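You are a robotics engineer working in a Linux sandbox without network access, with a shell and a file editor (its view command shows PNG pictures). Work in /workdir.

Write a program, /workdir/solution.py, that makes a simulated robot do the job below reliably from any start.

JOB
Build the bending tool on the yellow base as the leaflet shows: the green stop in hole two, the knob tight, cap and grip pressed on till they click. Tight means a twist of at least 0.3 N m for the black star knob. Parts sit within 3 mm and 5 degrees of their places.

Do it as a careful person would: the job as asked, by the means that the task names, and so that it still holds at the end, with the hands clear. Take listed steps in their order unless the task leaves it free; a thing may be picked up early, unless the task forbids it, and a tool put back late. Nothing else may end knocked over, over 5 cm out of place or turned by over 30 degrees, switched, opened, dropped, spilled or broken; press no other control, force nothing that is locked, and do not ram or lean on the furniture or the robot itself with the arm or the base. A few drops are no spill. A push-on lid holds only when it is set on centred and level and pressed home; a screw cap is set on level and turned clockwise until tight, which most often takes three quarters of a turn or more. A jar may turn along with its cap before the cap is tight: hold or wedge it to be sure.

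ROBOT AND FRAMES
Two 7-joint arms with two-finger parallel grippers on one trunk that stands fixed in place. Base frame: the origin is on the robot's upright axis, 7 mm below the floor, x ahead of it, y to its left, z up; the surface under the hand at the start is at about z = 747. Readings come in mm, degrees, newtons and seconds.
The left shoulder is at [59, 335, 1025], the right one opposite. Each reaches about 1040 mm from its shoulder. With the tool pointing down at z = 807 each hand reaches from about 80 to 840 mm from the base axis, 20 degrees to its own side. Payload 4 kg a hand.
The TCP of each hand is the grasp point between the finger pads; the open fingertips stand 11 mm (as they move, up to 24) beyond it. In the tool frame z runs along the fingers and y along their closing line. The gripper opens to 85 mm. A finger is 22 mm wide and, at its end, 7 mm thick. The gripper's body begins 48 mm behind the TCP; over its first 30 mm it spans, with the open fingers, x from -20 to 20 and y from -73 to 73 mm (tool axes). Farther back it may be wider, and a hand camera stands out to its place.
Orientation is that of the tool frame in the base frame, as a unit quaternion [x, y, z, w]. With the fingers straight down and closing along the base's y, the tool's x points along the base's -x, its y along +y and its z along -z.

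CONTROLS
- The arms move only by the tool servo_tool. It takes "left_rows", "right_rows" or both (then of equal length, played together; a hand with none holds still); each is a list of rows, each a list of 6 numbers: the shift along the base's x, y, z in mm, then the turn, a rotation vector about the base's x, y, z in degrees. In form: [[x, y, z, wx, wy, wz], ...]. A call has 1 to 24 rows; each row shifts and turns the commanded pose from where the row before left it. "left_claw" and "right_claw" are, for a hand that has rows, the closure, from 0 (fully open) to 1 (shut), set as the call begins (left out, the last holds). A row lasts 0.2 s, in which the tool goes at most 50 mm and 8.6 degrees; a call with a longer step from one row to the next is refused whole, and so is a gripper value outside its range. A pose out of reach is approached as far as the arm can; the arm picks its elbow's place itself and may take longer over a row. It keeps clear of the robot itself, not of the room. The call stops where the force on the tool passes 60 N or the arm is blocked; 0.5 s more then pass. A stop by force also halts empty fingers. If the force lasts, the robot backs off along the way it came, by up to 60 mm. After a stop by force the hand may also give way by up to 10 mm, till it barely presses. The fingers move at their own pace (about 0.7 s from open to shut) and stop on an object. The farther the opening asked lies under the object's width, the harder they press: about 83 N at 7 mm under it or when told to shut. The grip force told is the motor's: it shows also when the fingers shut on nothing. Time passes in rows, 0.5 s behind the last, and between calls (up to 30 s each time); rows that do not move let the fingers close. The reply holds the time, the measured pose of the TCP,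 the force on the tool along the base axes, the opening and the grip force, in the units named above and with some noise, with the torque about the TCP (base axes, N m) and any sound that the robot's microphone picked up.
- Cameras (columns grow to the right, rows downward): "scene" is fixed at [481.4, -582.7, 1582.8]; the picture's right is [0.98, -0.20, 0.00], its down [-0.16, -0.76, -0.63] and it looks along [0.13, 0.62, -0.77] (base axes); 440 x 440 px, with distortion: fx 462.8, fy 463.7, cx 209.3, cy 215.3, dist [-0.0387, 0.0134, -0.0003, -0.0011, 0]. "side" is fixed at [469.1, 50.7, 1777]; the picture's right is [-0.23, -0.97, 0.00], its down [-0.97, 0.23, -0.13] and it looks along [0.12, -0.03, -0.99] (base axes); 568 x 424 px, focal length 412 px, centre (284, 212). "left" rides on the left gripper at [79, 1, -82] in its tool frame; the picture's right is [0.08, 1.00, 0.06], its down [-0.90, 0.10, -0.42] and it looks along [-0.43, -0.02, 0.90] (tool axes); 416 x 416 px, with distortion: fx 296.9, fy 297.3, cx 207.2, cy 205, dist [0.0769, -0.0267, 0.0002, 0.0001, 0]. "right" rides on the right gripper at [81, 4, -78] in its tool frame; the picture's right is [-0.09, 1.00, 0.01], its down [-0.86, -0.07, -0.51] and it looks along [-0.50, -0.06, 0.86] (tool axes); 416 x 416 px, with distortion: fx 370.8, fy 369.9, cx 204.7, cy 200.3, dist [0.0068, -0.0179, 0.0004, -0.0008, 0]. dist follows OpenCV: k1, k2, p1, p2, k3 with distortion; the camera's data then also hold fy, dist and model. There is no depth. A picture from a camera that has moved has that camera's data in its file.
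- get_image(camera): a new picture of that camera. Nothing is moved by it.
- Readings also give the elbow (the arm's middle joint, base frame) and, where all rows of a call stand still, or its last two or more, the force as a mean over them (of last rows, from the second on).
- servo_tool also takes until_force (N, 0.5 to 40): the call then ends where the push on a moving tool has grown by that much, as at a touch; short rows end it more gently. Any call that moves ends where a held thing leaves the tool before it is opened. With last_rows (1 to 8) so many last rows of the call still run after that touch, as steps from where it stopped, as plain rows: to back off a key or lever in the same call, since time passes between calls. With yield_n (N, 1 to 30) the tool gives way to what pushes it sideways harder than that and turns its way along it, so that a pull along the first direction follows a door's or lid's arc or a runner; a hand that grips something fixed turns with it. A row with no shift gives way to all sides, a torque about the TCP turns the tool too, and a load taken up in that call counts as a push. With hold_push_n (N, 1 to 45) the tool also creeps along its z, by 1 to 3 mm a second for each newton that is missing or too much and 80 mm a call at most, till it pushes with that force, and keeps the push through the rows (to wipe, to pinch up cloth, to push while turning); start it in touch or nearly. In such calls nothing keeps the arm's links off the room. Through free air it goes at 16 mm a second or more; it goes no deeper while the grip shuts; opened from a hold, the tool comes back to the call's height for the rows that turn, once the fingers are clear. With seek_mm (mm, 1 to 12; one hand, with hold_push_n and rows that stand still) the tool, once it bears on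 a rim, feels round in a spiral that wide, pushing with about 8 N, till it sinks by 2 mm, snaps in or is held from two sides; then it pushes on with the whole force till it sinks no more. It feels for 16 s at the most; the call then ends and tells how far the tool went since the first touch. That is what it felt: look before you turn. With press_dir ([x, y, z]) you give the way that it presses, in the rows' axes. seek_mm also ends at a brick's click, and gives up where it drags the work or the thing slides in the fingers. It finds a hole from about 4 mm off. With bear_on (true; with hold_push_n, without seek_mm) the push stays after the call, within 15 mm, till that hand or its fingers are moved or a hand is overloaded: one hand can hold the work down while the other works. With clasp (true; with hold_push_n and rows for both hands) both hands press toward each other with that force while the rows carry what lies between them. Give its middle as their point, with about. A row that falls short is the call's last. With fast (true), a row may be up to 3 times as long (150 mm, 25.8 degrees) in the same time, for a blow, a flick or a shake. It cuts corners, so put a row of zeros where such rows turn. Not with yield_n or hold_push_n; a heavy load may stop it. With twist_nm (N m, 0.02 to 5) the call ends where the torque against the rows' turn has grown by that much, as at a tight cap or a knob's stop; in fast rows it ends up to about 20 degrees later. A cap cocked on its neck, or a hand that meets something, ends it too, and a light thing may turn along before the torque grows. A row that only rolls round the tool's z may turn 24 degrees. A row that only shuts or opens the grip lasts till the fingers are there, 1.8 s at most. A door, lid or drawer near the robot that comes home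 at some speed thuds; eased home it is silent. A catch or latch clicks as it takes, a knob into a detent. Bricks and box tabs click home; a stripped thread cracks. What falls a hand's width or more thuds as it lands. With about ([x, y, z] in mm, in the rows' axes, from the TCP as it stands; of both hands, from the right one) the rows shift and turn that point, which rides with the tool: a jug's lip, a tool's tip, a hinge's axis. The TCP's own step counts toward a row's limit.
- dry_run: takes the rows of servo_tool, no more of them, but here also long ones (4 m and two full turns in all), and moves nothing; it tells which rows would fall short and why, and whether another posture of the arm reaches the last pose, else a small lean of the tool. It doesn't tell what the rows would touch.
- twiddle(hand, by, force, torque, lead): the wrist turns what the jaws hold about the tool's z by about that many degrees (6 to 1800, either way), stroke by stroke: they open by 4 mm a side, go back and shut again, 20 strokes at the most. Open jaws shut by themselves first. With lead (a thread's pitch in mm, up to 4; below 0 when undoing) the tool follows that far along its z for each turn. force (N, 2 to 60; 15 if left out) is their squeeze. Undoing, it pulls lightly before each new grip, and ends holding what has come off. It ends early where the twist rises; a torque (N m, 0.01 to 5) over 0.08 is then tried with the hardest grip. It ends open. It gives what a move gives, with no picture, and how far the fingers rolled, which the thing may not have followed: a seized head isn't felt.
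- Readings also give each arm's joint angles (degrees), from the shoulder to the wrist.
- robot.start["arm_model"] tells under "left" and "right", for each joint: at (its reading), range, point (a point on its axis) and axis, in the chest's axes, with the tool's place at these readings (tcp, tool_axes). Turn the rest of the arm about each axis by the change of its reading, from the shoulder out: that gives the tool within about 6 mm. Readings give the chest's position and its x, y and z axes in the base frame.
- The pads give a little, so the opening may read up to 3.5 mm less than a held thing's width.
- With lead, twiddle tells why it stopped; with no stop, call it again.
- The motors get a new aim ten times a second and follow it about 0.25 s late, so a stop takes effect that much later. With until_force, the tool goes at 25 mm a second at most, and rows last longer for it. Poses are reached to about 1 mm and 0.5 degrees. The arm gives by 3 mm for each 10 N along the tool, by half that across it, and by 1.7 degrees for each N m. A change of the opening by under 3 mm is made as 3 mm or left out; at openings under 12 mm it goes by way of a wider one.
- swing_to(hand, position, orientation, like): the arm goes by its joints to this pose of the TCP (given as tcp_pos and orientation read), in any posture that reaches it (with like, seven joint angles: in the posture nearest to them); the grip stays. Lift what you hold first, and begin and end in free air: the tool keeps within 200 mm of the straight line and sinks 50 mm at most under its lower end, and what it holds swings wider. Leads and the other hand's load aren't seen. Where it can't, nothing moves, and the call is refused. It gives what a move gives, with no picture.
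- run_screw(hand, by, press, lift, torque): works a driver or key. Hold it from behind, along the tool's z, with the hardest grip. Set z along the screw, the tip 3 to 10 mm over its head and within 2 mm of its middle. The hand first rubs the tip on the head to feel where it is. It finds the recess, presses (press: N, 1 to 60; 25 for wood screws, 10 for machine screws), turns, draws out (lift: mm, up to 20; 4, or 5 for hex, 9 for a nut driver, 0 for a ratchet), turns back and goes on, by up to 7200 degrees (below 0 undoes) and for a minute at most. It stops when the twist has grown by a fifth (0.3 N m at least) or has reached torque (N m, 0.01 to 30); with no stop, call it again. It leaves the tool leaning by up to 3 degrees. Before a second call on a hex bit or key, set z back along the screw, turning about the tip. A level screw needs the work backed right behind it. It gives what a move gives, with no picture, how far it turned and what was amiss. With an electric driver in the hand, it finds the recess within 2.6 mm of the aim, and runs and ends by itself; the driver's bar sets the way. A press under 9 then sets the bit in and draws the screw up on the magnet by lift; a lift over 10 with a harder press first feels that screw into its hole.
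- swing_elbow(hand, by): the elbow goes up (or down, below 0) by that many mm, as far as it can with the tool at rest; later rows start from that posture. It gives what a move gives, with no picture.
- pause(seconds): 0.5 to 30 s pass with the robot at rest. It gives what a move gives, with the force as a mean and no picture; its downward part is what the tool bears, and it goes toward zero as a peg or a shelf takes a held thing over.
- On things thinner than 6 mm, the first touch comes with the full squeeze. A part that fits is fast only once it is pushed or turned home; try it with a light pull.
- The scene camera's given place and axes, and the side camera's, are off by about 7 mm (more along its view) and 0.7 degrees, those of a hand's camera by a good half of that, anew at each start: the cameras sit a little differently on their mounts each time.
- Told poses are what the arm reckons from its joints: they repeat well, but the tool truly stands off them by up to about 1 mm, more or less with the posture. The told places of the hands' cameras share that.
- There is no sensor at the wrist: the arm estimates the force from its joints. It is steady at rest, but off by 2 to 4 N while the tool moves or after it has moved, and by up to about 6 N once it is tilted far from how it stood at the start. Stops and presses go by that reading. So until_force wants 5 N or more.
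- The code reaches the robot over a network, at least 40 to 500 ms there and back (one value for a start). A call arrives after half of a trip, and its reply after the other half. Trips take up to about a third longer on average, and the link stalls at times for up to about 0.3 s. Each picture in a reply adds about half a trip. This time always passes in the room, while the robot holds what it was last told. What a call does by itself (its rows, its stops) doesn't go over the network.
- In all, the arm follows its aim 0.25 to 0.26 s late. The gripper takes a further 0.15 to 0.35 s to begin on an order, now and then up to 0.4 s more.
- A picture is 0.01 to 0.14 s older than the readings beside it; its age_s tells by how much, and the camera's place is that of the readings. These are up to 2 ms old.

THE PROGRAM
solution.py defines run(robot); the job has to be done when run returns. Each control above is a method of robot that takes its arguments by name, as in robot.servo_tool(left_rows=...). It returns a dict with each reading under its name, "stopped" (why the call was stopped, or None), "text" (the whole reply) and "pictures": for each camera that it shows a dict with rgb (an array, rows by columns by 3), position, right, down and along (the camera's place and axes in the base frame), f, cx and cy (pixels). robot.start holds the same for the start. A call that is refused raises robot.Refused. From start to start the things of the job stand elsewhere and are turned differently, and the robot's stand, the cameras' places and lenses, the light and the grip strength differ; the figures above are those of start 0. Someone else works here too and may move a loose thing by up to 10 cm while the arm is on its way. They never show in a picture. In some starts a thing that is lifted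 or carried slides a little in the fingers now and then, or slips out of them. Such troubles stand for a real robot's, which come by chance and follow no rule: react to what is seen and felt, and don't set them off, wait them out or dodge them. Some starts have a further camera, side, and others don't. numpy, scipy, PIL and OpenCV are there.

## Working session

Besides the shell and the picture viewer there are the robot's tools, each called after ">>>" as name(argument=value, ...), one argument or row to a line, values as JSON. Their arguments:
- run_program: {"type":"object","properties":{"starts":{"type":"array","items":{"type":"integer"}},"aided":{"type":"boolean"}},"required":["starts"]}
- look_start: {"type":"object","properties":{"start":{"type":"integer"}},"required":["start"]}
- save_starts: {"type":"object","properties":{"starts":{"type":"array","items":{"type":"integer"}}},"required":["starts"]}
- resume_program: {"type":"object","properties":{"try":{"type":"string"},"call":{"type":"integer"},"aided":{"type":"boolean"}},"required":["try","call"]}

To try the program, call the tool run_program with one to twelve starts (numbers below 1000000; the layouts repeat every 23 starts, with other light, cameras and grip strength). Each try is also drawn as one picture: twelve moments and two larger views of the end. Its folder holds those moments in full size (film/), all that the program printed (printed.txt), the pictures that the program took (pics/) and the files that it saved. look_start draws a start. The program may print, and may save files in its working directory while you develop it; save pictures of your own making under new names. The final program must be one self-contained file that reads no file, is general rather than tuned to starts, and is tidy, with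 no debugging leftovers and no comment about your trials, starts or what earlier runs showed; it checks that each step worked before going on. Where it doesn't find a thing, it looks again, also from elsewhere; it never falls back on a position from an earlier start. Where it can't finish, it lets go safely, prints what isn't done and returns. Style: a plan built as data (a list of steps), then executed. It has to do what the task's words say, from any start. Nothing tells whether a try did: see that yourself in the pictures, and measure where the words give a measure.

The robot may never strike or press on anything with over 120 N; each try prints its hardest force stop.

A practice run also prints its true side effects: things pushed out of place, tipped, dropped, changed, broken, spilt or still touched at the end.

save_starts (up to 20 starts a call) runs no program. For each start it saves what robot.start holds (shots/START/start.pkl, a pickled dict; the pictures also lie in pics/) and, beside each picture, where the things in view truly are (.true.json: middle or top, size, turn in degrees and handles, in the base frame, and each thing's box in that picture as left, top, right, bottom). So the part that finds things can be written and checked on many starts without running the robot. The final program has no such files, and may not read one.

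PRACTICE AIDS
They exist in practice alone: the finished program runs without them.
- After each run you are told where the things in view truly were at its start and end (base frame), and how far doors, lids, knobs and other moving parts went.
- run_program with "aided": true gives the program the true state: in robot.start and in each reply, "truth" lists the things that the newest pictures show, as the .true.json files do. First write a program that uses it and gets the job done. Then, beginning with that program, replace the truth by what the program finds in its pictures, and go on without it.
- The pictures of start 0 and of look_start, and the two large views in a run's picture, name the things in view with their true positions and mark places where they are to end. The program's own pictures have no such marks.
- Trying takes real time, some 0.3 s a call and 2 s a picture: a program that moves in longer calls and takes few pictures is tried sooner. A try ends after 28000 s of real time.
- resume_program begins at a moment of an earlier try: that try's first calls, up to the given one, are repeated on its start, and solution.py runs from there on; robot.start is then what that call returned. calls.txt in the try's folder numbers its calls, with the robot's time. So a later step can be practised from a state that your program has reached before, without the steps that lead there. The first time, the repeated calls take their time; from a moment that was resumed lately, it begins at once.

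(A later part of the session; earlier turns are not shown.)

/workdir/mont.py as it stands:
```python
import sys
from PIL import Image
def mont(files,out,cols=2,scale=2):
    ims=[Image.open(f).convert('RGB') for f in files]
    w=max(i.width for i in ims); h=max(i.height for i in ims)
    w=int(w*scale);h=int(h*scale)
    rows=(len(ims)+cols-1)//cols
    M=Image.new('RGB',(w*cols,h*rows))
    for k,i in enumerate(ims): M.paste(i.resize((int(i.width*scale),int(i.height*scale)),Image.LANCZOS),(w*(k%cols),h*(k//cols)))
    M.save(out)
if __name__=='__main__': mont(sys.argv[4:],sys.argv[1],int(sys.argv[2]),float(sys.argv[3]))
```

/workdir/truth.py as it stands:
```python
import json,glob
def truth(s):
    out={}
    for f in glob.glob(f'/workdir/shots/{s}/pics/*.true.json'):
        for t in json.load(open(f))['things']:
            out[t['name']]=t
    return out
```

View /workdir/pics/m.png

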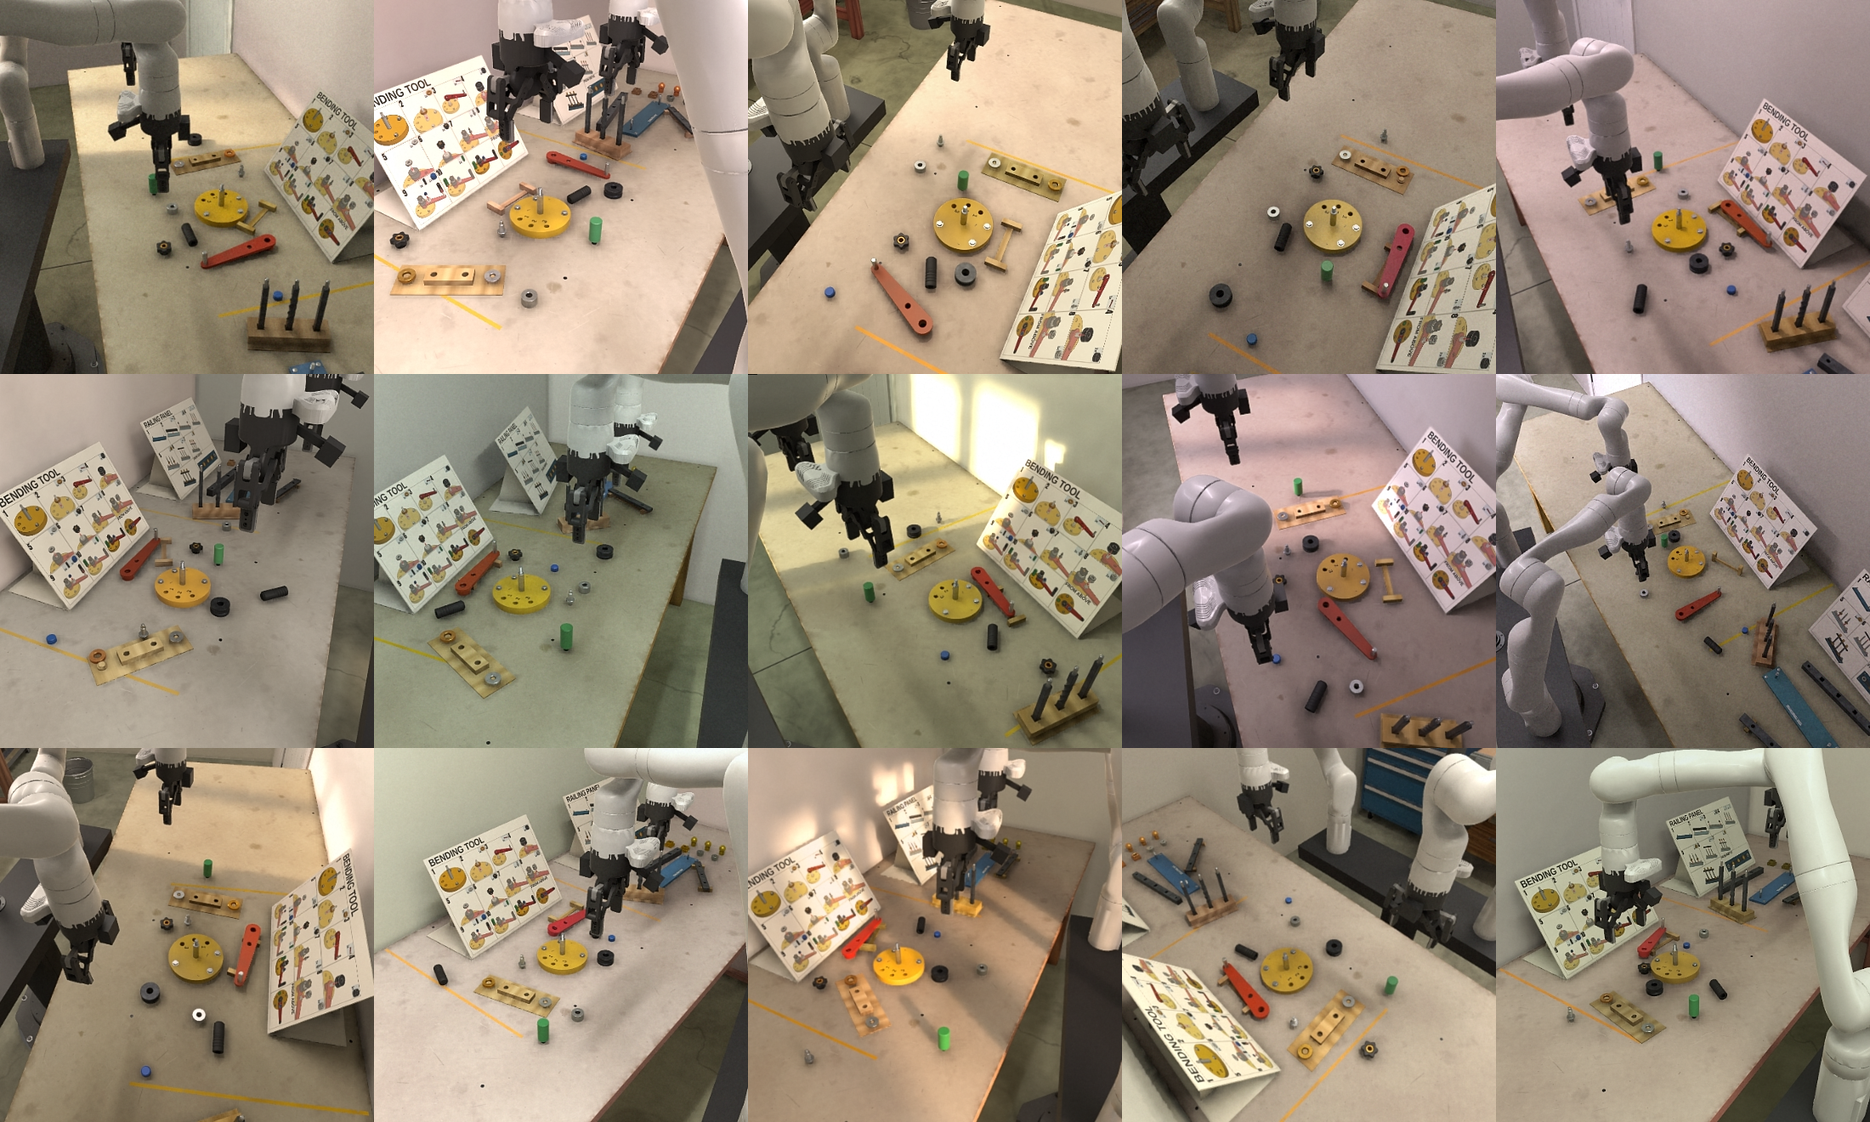

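```bash
cd /workdir; python3 -c "
from truth import truth
names=['bar stop','thrust ring','bending lever','forming die','thick washer','roller pin','steel roller','black star knob','pin cap','lever grip']
for s in (0,23,46,1,24,12,35,58):
  T=truth(s)
  print(s,T['forming die']['size'],[(T[n]['centre'],T[n]['yaw'],T[n]['tilt']) if n in T else None for n in names])
" | sed 's/\.0//g'; python3 mont.py pics/m.png 3 1 shots/{23,46,24,35,58,100}/pics/000_side.png
```

```text
0 [50, 50, 24] [([656, 155, 781], 162, 0), ([707, 258, 759], -24, 0), ([536, -74, 772], 124, 5), ([841, -236, 759], 95, 0), ([533, 235, 758], 81, 0), ([464, 133, 770], -91, 0), ([707, 120, 757], -69, 0), ([737, -292, 759], -63, 0), ([678, -232, 754], -154, 0), ([562, 111, 760], -66, 90)]
23 [50, 50, 24] [([656, 155, 781], 162, 0), ([707, 258, 759], -24, 0), ([537, -74, 772], 124, 5), ([841, -236, 759], 95, 0), ([533, 235, 758], 81, 0), ([464, 133, 770], -91, 0), ([707, 120, 757], -69, 0), ([737, -292, 759], -63, 0), ([678, -232, 754], -154, 0), ([562, 111, 760], -66, 90)]
46 [50, 50, 24] [([656, 155, 781], 162, 0), ([707, 258, 759], -24, 0), ([536, -74, 772], 124, 5), ([841, -236, 759], 95, 0), ([533, 235, 758], 81, 0), ([464, 133, 770], -91, 0), ([707, 120, 757], -69, 0), ([737, -292, 759], -63, 0), ([678, -232, 754], -154, 0), ([562, 111, 760], -66, 90)]
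1 [49, 49, 24] [([462, 138, 770], -176, 0), ([706, 329, 748], -73, 0), ([676, -126, 761], -160, 5), ([597, 422, 748], 53, 0), ([540, 277, 747], 122, 0), ([729, 214, 759], 115, 0), ([515, 57, 746], -178, 0), ([490, -104, 748], -87, 0), ([749, -267, 743], 88, 0), ([556, -54, 749], 104, 90)]
24 [49, 49, 24] [([462, 138, 770], -176, 0), ([706, 329, 748], -73, 0), ([675, -126, 761], -160, 5), ([597, 422, 748], 53, 0), ([540, 277, 747], 122, 0), ([729, 214, 759], 115, 0), ([515, 57, 746], -178, 0), ([490, -104, 748], -87, 0), ([749, -267, 743], 88, 0), ([556, -54, 749], 104, 90)]
12 [47, 47, 23] [([541, 217, 771], -41, 0), ([763, 115, 750], -88, 0), ([704, -250, 765], -104, 16), ([539, -128, 750], 115, 0), ([598, 109, 749], -70, 0), ([726, 9, 761], 21, 0), ([507, 110, 748], -77, 0), ([613, -223, 750], -81, 0), ([564, -231, 745], -144, 0), ([892, 152, 751], 143, 90)]
35 [47, 47, 23] [([600, 257, 771], -41, 0), ([821, 155, 750], -88, 0), ([783, -187, 772], -95, 0), ([597, -88, 750], 115, 0), ([656, 149, 749], -70, 0), ([785, 49, 761], 21, 0), ([566, 150, 748], -77, 0), ([672, -184, 750], -81, 0), ([623, -191, 745], -144, 0), ([950, 191, 751], 143, 90)]
58 [47, 47, 23] [([541, 217, 771], -41, 0), ([763, 115, 750], -88, 0), ([705, -250, 765], -103, 16), ([539, -128, 750], 115, 0), ([598, 109, 749], -70, 0), ([726, 9, 761], 21, 0), ([507, 110, 748], -77, 0), ([613, -223, 750], -81, 0), ([564, -231, 745], -144, 0), ([892, 152, 751], 143, 90)]
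```

View /workdir/pics/m.png

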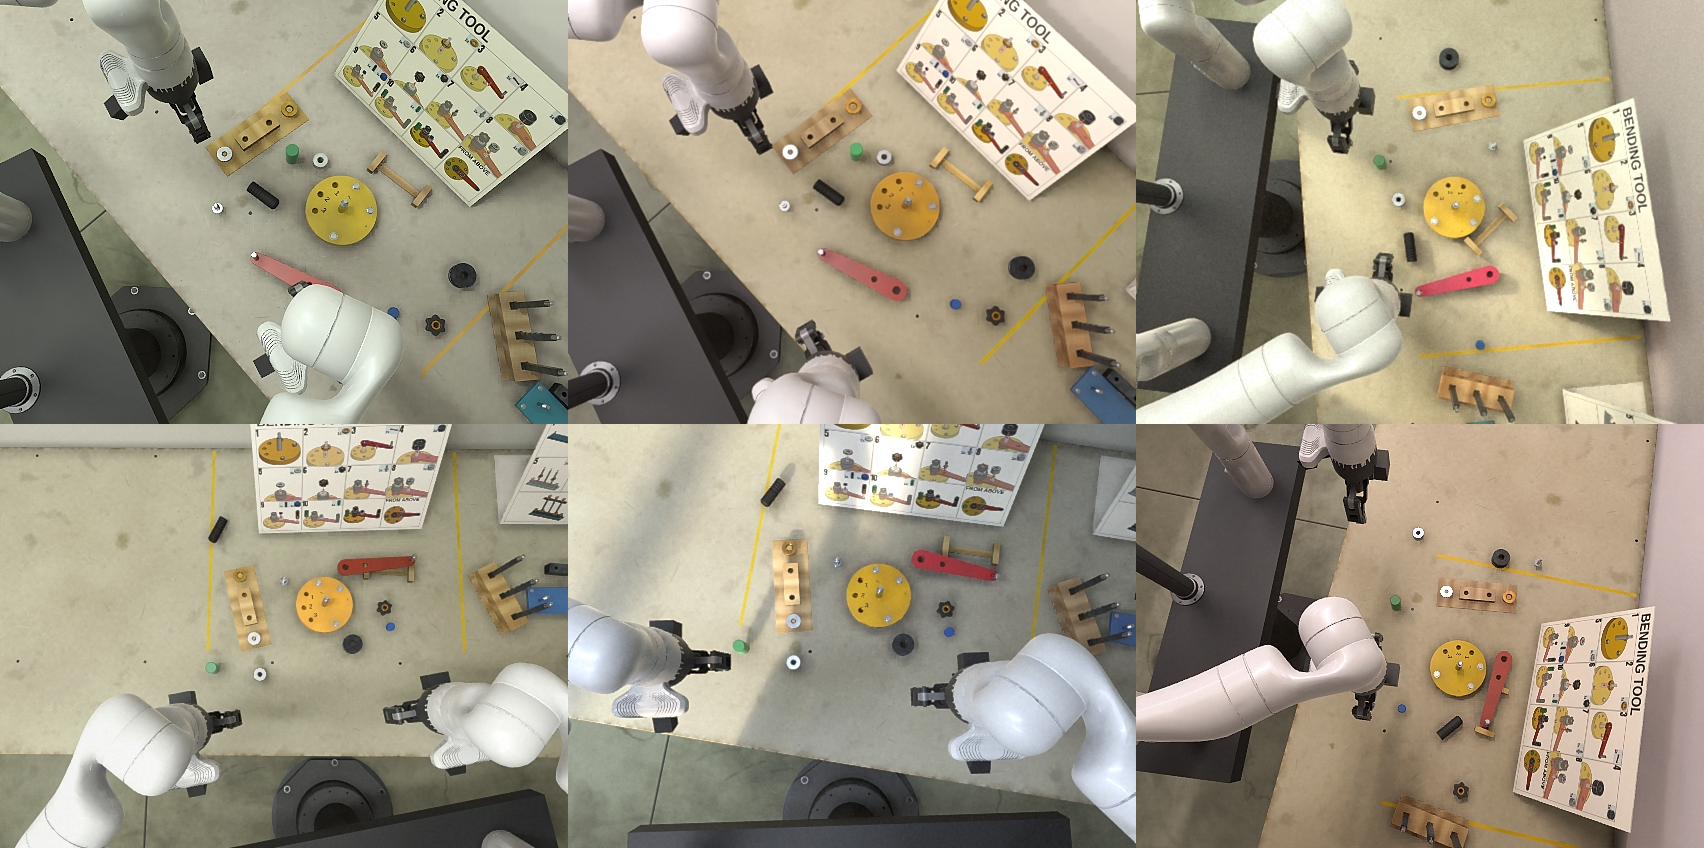

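```bash
cd /workdir; cat > lib1.py <<'E'
import numpy as np, cv2, pickle
from scipy.spatial.transform import Rotation as Rot
SH={'left':np.array([59.,335,1025]),'right':np.array([59.,-335,1025])}
FLIP=np.diag([1.,-1,-1])
def wrap(a): return (a+180)%360-180
def unit(v): return np.asarray(v,float)/np.linalg.norm(v)
def head(a): return np.array([np.cos(np.radians(a)),np.sin(np.radians(a)),0])
def rot(v): return Rot.from_rotvec(v,degrees=True).as_matrix()
def rvec(R): return Rot.from_matrix(R).as_rotvec(degrees=True)
def az(v): return np.degrees(np.arctan2(v[1],v[0]))
def tool(psi,tilt=0,toward=None):
    return rot(head((psi if toward is None else toward)-90)*tilt)@rot([0,0,psi])@FLIP
def split(R):
    z=R[:,2]; t=np.degrees(np.arccos(np.clip(-z[2],-1,1))); v=head(az(z)-90)*t
    return v,az((rot(-v)@R)[:,0])
def arm(h,p,R):
    w=p-309.5*R[:,2]; d=w-SH[h]; L=np.linalg.norm(d)
    if L>728 or L<280: return None
    a=(421**2-314.4**2+L*L)/(2*L); r=np.sqrt(421**2-a*a); u=d/L
    up=unit(np.array([0,0,1])-u*u[2]); out=np.cross(up,u)*(1 if h=='left' else -1)
    e=SH[h]+a*u+r*(up*np.cos(.45)+out*np.sin(.45)); f=unit(w-e)
    j6=np.degrees(np.arccos(f@R[:,2])); fl=R.T@f; j7=np.degrees(np.arctan2(fl[1],fl[0]))
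    return L,j6,j7
def reach(h,p,R):
    a=arm(h,p,R)
    return a is not None and 15<a[1]<112 and abs(a[2])<160
class Rb:
    def __init__(s,robot):
        s.r=robot; s.st=robot.start; s.n=0; s.cam={}; s.shots=[]
        for h in SH:
            pic=robot.start['pictures'][h]; p,R=s.pose(h)
            s.cam[h]=(R.T@(pic['position']-p),R.T@np.c_[pic['right'],pic['down'],pic['along']])
    def pose(s,h): return np.array(s.st[h+'_tcp_pos']),Rot.from_quat(s.st[h+'_orientation']).as_matrix()
    def say(s,h,tag=''):
        o=s.st
        extra=[l for l in o['text'].split('\n') if not l.startswith(('left_','right_','chest','t:')) and 'joints allow' not in l]
        print(tag,'t',o['t'],o[h+'_tcp_pos'],o[h+'_orientation'],'F',o[h+'_ft_force'],'T',o[h+'_torque'],'w',o[h+'_gripper_width'],o[h+'_grip_force'],o['stopped'] or '',extra)
    def rows(s,h,rows,claw=None,**kw):
        rows=[[float(x) for x in r] for r in rows]
        if claw is not None: kw[h+'_claw']=float(claw)
        while rows:
            s.st=s.r.servo_tool(**{h+'_rows':rows[:24]},**kw); rows=rows[24:]
            if s.st['stopped'] or 'out of reach' in s.st['text']: s.say(h,'!!'); break
        return s.st
    def go(s,h,p,R=None,step=45,settle=0,**kw):
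        p=np.array(p,float); p0,R0=s.pose(h)
        if R is None: R=R0
        v0,a0=split(R0); v1,a1=split(R)
        k=12*(1 if h=='right' else -1)
        b0=az(p0-309*R0[:,2]-SH[h])+k; b1=az(p-309*R[:,2]-SH[h])+k
        a0=b0+wrap(a0-b0); a1=b1+wrap(a1-b1)
        n=int(max(1,np.ceil(np.linalg.norm(p-p0)/step),np.ceil((np.linalg.norm(v1-v0)*.5+np.hypot(np.linalg.norm(v1-v0),a1-a0))/8.4)))
        Rs=[rot(v0+(v1-v0)*i/n)@rot([0,0,a0+(a1-a0)*i/n])@FLIP for i in range(n+1)]
        return s.rows(h,[np.r_[(p-p0)/n,rvec(Rs[i+1]@Rs[i].T)] for i in range(n)]+[np.zeros(6)]*settle,**kw)
    def pic(s,c,tag=''):
        o=s.r.get_image(camera=c); d=dict(o['pictures'][c]); d['cam']=c; d['tag']=tag; d['truth']=o.get('truth')
        d['st']={k:v for k,v in s.st.items() if k not in('pictures','truth')}
        s.shots.append(d); return d
    def save(s): pickle.dump(s.shots,open('shots.pkl','wb'))
    def view(s,h,target,dist,frm,elev,zmin,tag='',psi0=0):
        c,C=s.cam[h]; a=unit(C@[0,-.12,1]); best=None
        want=-(head(frm)*np.cos(np.radians(elev))+[0,0,np.sin(np.radians(elev))])
        R0=Rot.align_vectors([want],[a])[0].as_matrix()
        for roll in range(0,360,10):
            R=rot(want*roll)@R0
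            for d in np.arange(dist,dist+200,10):
                p=np.array(target)-want*d-R@c
                low=min((p+R@q)[2] for q in [[0,55,15],[0,-55,15],[115,0,-75],[0,70,-50],[0,-70,-50],[0,0,-310]])
                if low>zmin and reach(h,p,R):
                    cost=d+np.linalg.norm(split(R)[0])*.5
                    if best is None or cost<best[0]: best=(cost,p,R)
                    break
        if best is None: print('no view',tag); return
        _,p,R=best; p0,R0=s.pose(h)
        s.go(h,p0+[0,0,20]); s.go(h,p+[0,0,20],R); s.go(h,p,R,settle=2)
        return s.pic(h,tag)
E
cat lib1.py > solution.py; cat >> solution.py <<'E'
def run(robot):
    r=Rb(robot); T={t['name']:np.array(t['centre']) for t in robot.start['truth']}
    r.go('right',[400,-400,1020],tool(0)); r.go('left',[480,250,1000],tool(0)); r.say('left')
    c=np.array([981,105,879.]); u=head(-76); n=head(14)
    for dz in (50,-65):
      for a in (-140,-50):
        r.view('left',c+a*u+np.array([0,0,dz])+n*(dz*0.7),210,194,40,840,'leaflet')
    T['base']=np.array([671,-18,780.])
    for h,names in (('left',['thrust ring','thick washer','roller pin','lever grip','bar stop','steel roller','base']),('right',['base','bending lever','pin cap','black star knob','forming die'])):
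        for nme in names:
            for frm,el in ((120,50),(200,45),(290,55),(20,75)):
                if h=='right' and nme in('black star knob','forming die','pin cap') and frm in (290,20): frm,el=(160,85) if frm==20 else (235,55)
                r.view(h,T[nme],230 if nme in('base','bending lever') else 160,frm,el,835,nme)
        r.go(h,[400,400 if h=='left' else -400,1020],tool(0))
    r.save()
E
```

```text
(no output)
```

>>> run_program(
  starts=[0],
  aided=true,
)

```text
start 0: the program ran to its end; ended at 369 s after 217 calls; force stops 0; side effects: none; picture: runs/007_start0/film.png
truly, at the start (base frame, mm): bar stop middle [656.0, 155.0, 781.0], turned 162.0 degrees; thrust ring middle [707.0, 258.0, 759.0], turned -24.0 degrees; bending lever middle [536.0, -74.0, 772.0], turned 124.0 degrees; forming die middle [841.0, -236.0, 759.0], turned 95.0 degrees; thick washer middle [533.0, 235.0, 758.0], turned 81.0 degrees; roller pin middle [464.0, 133.0, 770.0], turned -91.0 degrees; steel roller middle [707.0, 120.0, 757.0], turned -69.0 degrees; black star knob middle [737.0, -292.0, 759.0], turned -63.0 degrees; pin cap middle [678.0, -232.0, 754.0], turned -154.0 degrees; lever grip middle [562.0, 111.0, 760.0], turned -66.0 degrees; pin holder middle [620.0, 247.0, 755.0], turned -82.0 degrees
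truly, at the end (base frame, mm): bar stop middle [656.0, 155.0, 781.0], turned 162.0 degrees; thrust ring middle [707.0, 258.0, 759.0], turned -24.0 degrees; bending lever middle [536.0, -74.0, 772.0], turned 124.0 degrees; forming die middle [841.0, -236.0, 759.0], turned 95.0 degrees; thick washer middle [533.0, 235.0, 758.0], turned 81.0 degrees; roller pin middle [464.0, 133.0, 770.0], turned -91.0 degrees; steel roller middle [707.0, 120.0, 757.0], turned -69.0 degrees; black star knob middle [737.0, -292.0, 759.0], turned -63.0 degrees; pin cap middle [678.0, -232.0, 754.0], turned -154.0 degrees; lever grip middle [562.0, 111.0, 760.0], turned -66.0 degrees; pin holder middle [620.0, 247.0, 755.0], turned -82.0 degrees
 t 10.0 [479.9, 250.0, 999.2] [1.0, 0.002, 0.001, 0.003] F [1.7, -0.2, 0.4] T [0.05, 0.36, -0.05] w 85.3 0.1  []
no view steel roller
no view base
```

```bash
cd /workdir; python3 - <<'E'
from PIL import Image
import pickle,numpy as np
S=pickle.load(open('runs/007_start0/shots.pkl','rb'))
def up(p,crop,size):
    im=Image.fromarray(p['rgb']); 
    a=np.degrees(np.arctan2(p['right'][2],-p['down'][2]))
    cx,cy=p['cx'],p['cy']-.12*p['f']
    im=im.resize((416*3,416*3),Image.LANCZOS).rotate(a,center=(cx*3,cy*3),resample=Image.BICUBIC)
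    return im.crop(((cx-crop)*3,(cy-crop)*3,(cx+crop)*3,(cy+crop)*3)).resize((size,size),Image.LANCZOS)
L=[p for p in S if p['tag']=='leaflet']
M=Image.new('RGB',(1400,1400))
for k,p in enumerate(L): M.paste(up(p,150,700),(700*(k%2),700*(k//2)))
M.save('pics/m.png')
L=[p for p in S if p['tag'] not in('leaflet','base','bending lever')]
M=Image.new('RGB',(2000,1250))
for k,p in enumerate(L): M.paste(up(p,85 if p['tag'] in('bar stop','lever grip','forming die') else 60,250),(250*(k%8),250*(k//8)))
M.save('pics/m2.png')
L=[p for p in S if p['tag'] in('base','bending lever')]
M=Image.new('RGB',(1800,1350))
for k,p in enumerate(L): M.paste(up(p,125 if p['tag']=='base' else 180,450),(450*(k%4),450*(k//4)))
M.save('pics/m3.png')
E
```

```text
(no output)
```

View /workdir/pics/m.png

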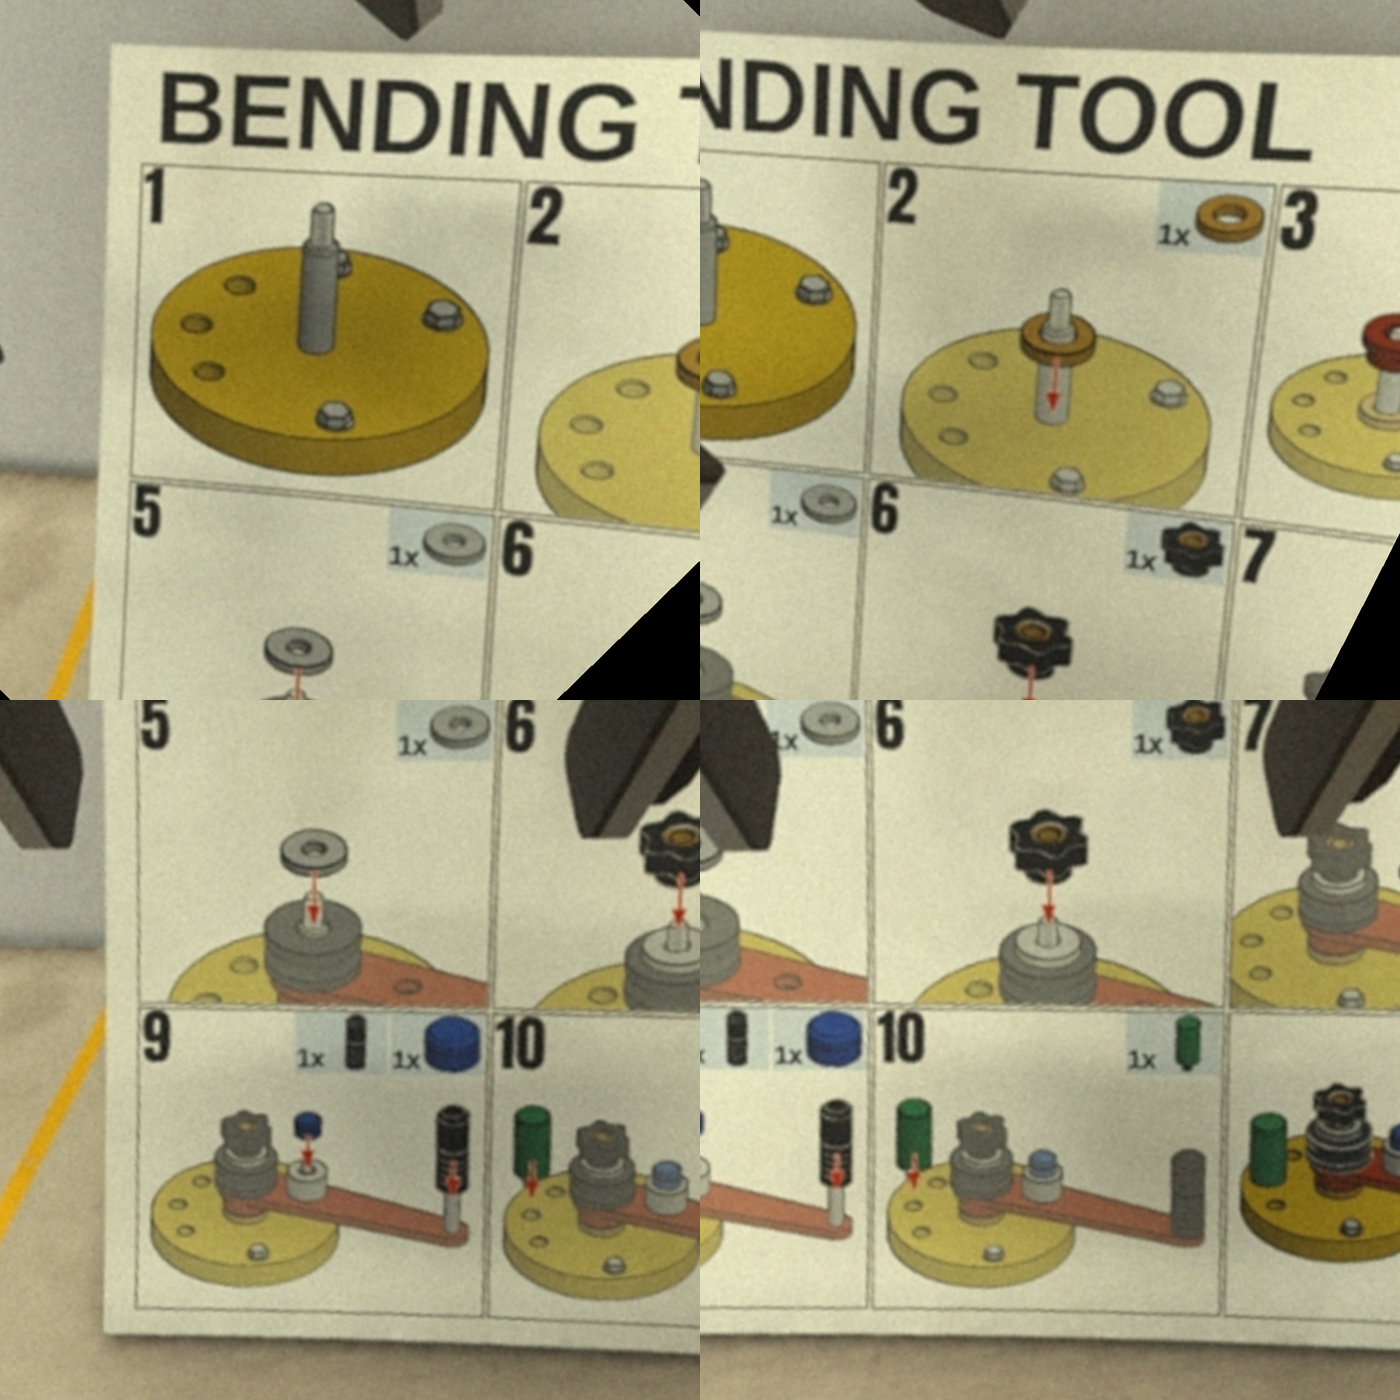

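View /workdir/pics/m2.png

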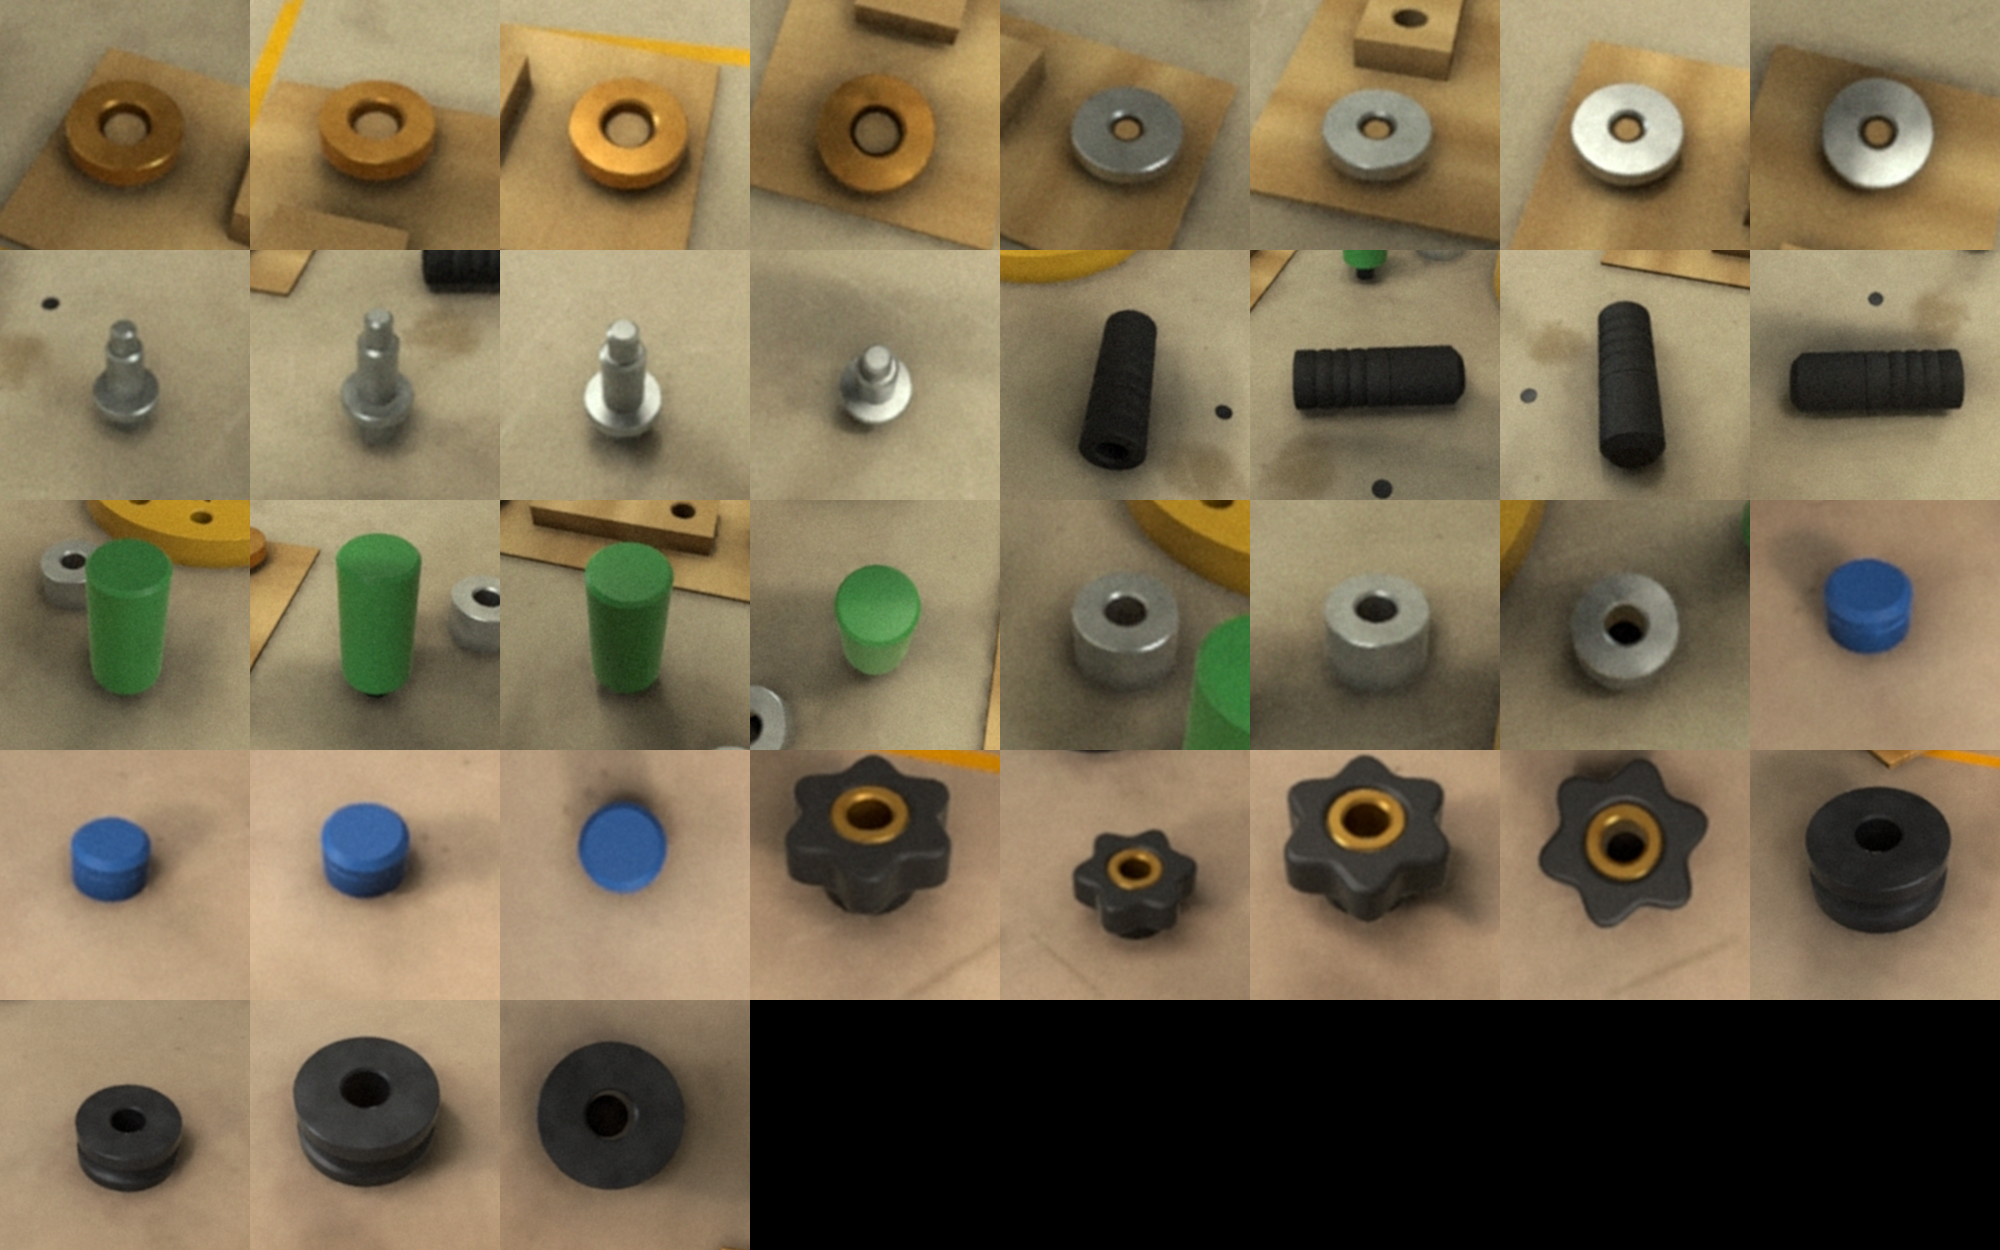

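View /workdir/pics/m3.png

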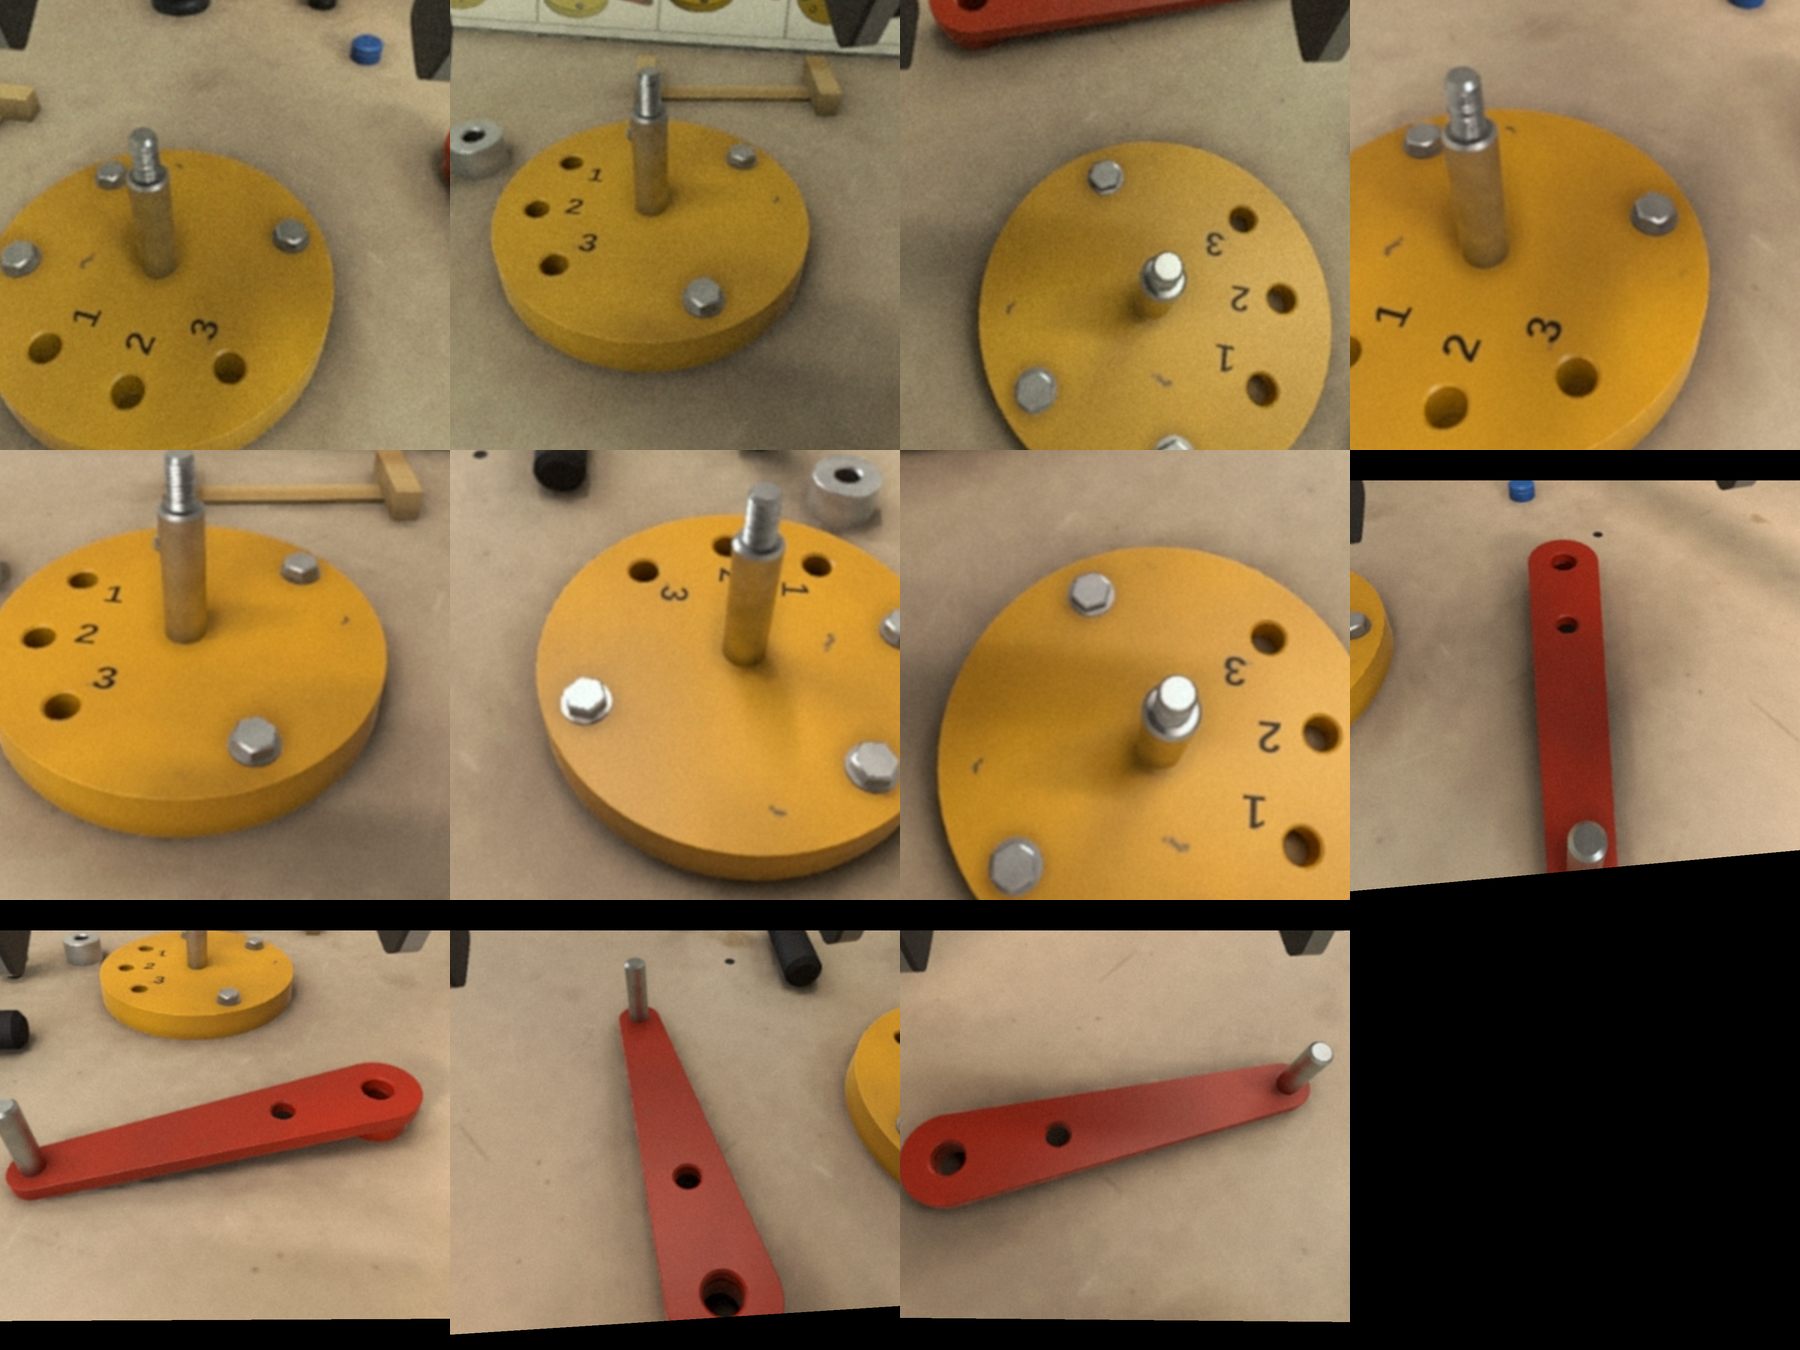

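```bash
mkdir -p /workdir/src /workdir/dev; cd /workdir
cat > src/a_geom.py <<'E'
import itertools

import cv2
import numpy as np
from scipy import ndimage
from scipy.spatial import cKDTree
from scipy.spatial.transform import Rotation

# ---------------------------------------------------------------- geometry (mm, degrees)

X, Y, UP = np.eye(3)


def norm(v):
    return np.linalg.norm(v, axis=-1)


def unit(v):
    v = np.asarray(v, float)
    return v / (norm(v)[..., None] + 1e-12)


def wrap(angle, period=360):
    return (angle + period / 2) % period - period / 2


def heading(angle):
    a = np.radians(angle)
    return np.stack([np.cos(a), np.sin(a), np.zeros_like(a)], -1)


def bearing(v):
    return np.degrees(np.arctan2(v[..., 1], v[..., 0]))


def angle_between(a, b):
    return np.degrees(np.arctan2(norm(np.cross(a, b)), a @ b))


def turn(vector):
    return cv2.Rodrigues(np.radians(np.asarray(vector, float)))[0]


def turn_vector(matrix):
    return Rotation.from_matrix(matrix).as_rotvec(degrees=True)


def swing(a, b):
    """The rotation vector of the least turn that takes direction a to direction b."""
    return unit(np.cross(a, b)) * angle_between(a, b)


class Pose:
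    """A place p and a set of axes R."""

    def __init__(self, p=(0, 0, 0), R=None):
        self.p = np.array(p, float)
        self.R = np.eye(3) if R is None else R

    def __call__(self, points):
        return np.asarray(points, float) @ self.R.T + self.p

    def __matmul__(self, other):
        return Pose(self(other.p), self.R @ other.R)

    def inv(self):
        return Pose(-self.p @ self.R, self.R.T)

    def shifted(self, by):
        return Pose(self.p + by, self.R)

    def turned(self, vector, about):
        R = turn(vector)
        return Pose(about + R @ (self.p - about), R @ self.R)

    @property
    def axis(self):
        return self.R[:, 2]

    @property
    def yaw(self):
        return bearing(self.R[:, 0])
E
python3 - <<'E'
import pickle,numpy as np,cv2
exec(open('/workdir/src/a_geom.py').read())
out=[]
for s,h in ((0,'right'),(3,'left')):
    st=pickle.load(open(f'/workdir/shots/{s}/start.pkl','rb')); p=st['pictures'][h]
    T=Pose(st[h+'_tcp_pos'],Rotation.from_quat(st[h+'_orientation']).as_matrix())
    im=cv2.resize((255*(p['rgb']/255.)**.6).astype(np.uint8),None,fx=3,fy=3,interpolation=cv2.INTER_CUBIC)
    K=np.array([[p['f'],0,p['cx']],[0,p['fy'],p['cy']],[0,0,1]])
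    C=np.c_[p['right'],p['down'],p['along']]
    for sg in (1,-1):
        pts=T([[x,sg*y,z] for x,y,z in [(11,42.6,-26),(11,42.6,11),(-11,42.6,11),(-11,42.6,-26),(11,42.6,-26),(11,49.6,-26),(11,49.6,11),(11,42.6,11)]])
        uv=cv2.projectPoints((pts-p['position'])@C,np.zeros(3),np.zeros(3),K,p['dist'])[0][:,0]
        cv2.polylines(im,[(uv*3).astype(np.int32)],False,(255,0,0))
    out.append(im[650:])
cv2.imwrite('/workdir/pics/m.png',np.vstack(out)[...,::-1])
for h in('left','right'):
  A=[]
  for s in range(23):
    st=pickle.load(open(f'/workdir/shots/{s}/start.pkl','rb')); p=st['pictures'][h]
    T=Pose(st[h+'_tcp_pos'],Rotation.from_quat(st[h+'_orientation']).as_matrix())
    A.append(np.r_[T.inv()(p['position']),T.R.T@p['along'],p['dist'][0]])
  print(np.mean(A,0).round(2),np.std(A,0).round(2), p['model'])
E
```

```text
[ 7.947e+01 -9.500e-01 -8.256e+01 -4.100e-01 -0.000e+00  9.100e-01
  5.000e-02] [3.02 3.12 1.74 0.04 0.03 0.02 0.02] radial
[ 8.148e+01  1.510e+00 -8.105e+01 -4.400e-01 -1.000e-02  9.000e-01
  5.000e-02] [2.62 3.42 2.03 0.05 0.04 0.02 0.02] radial
```

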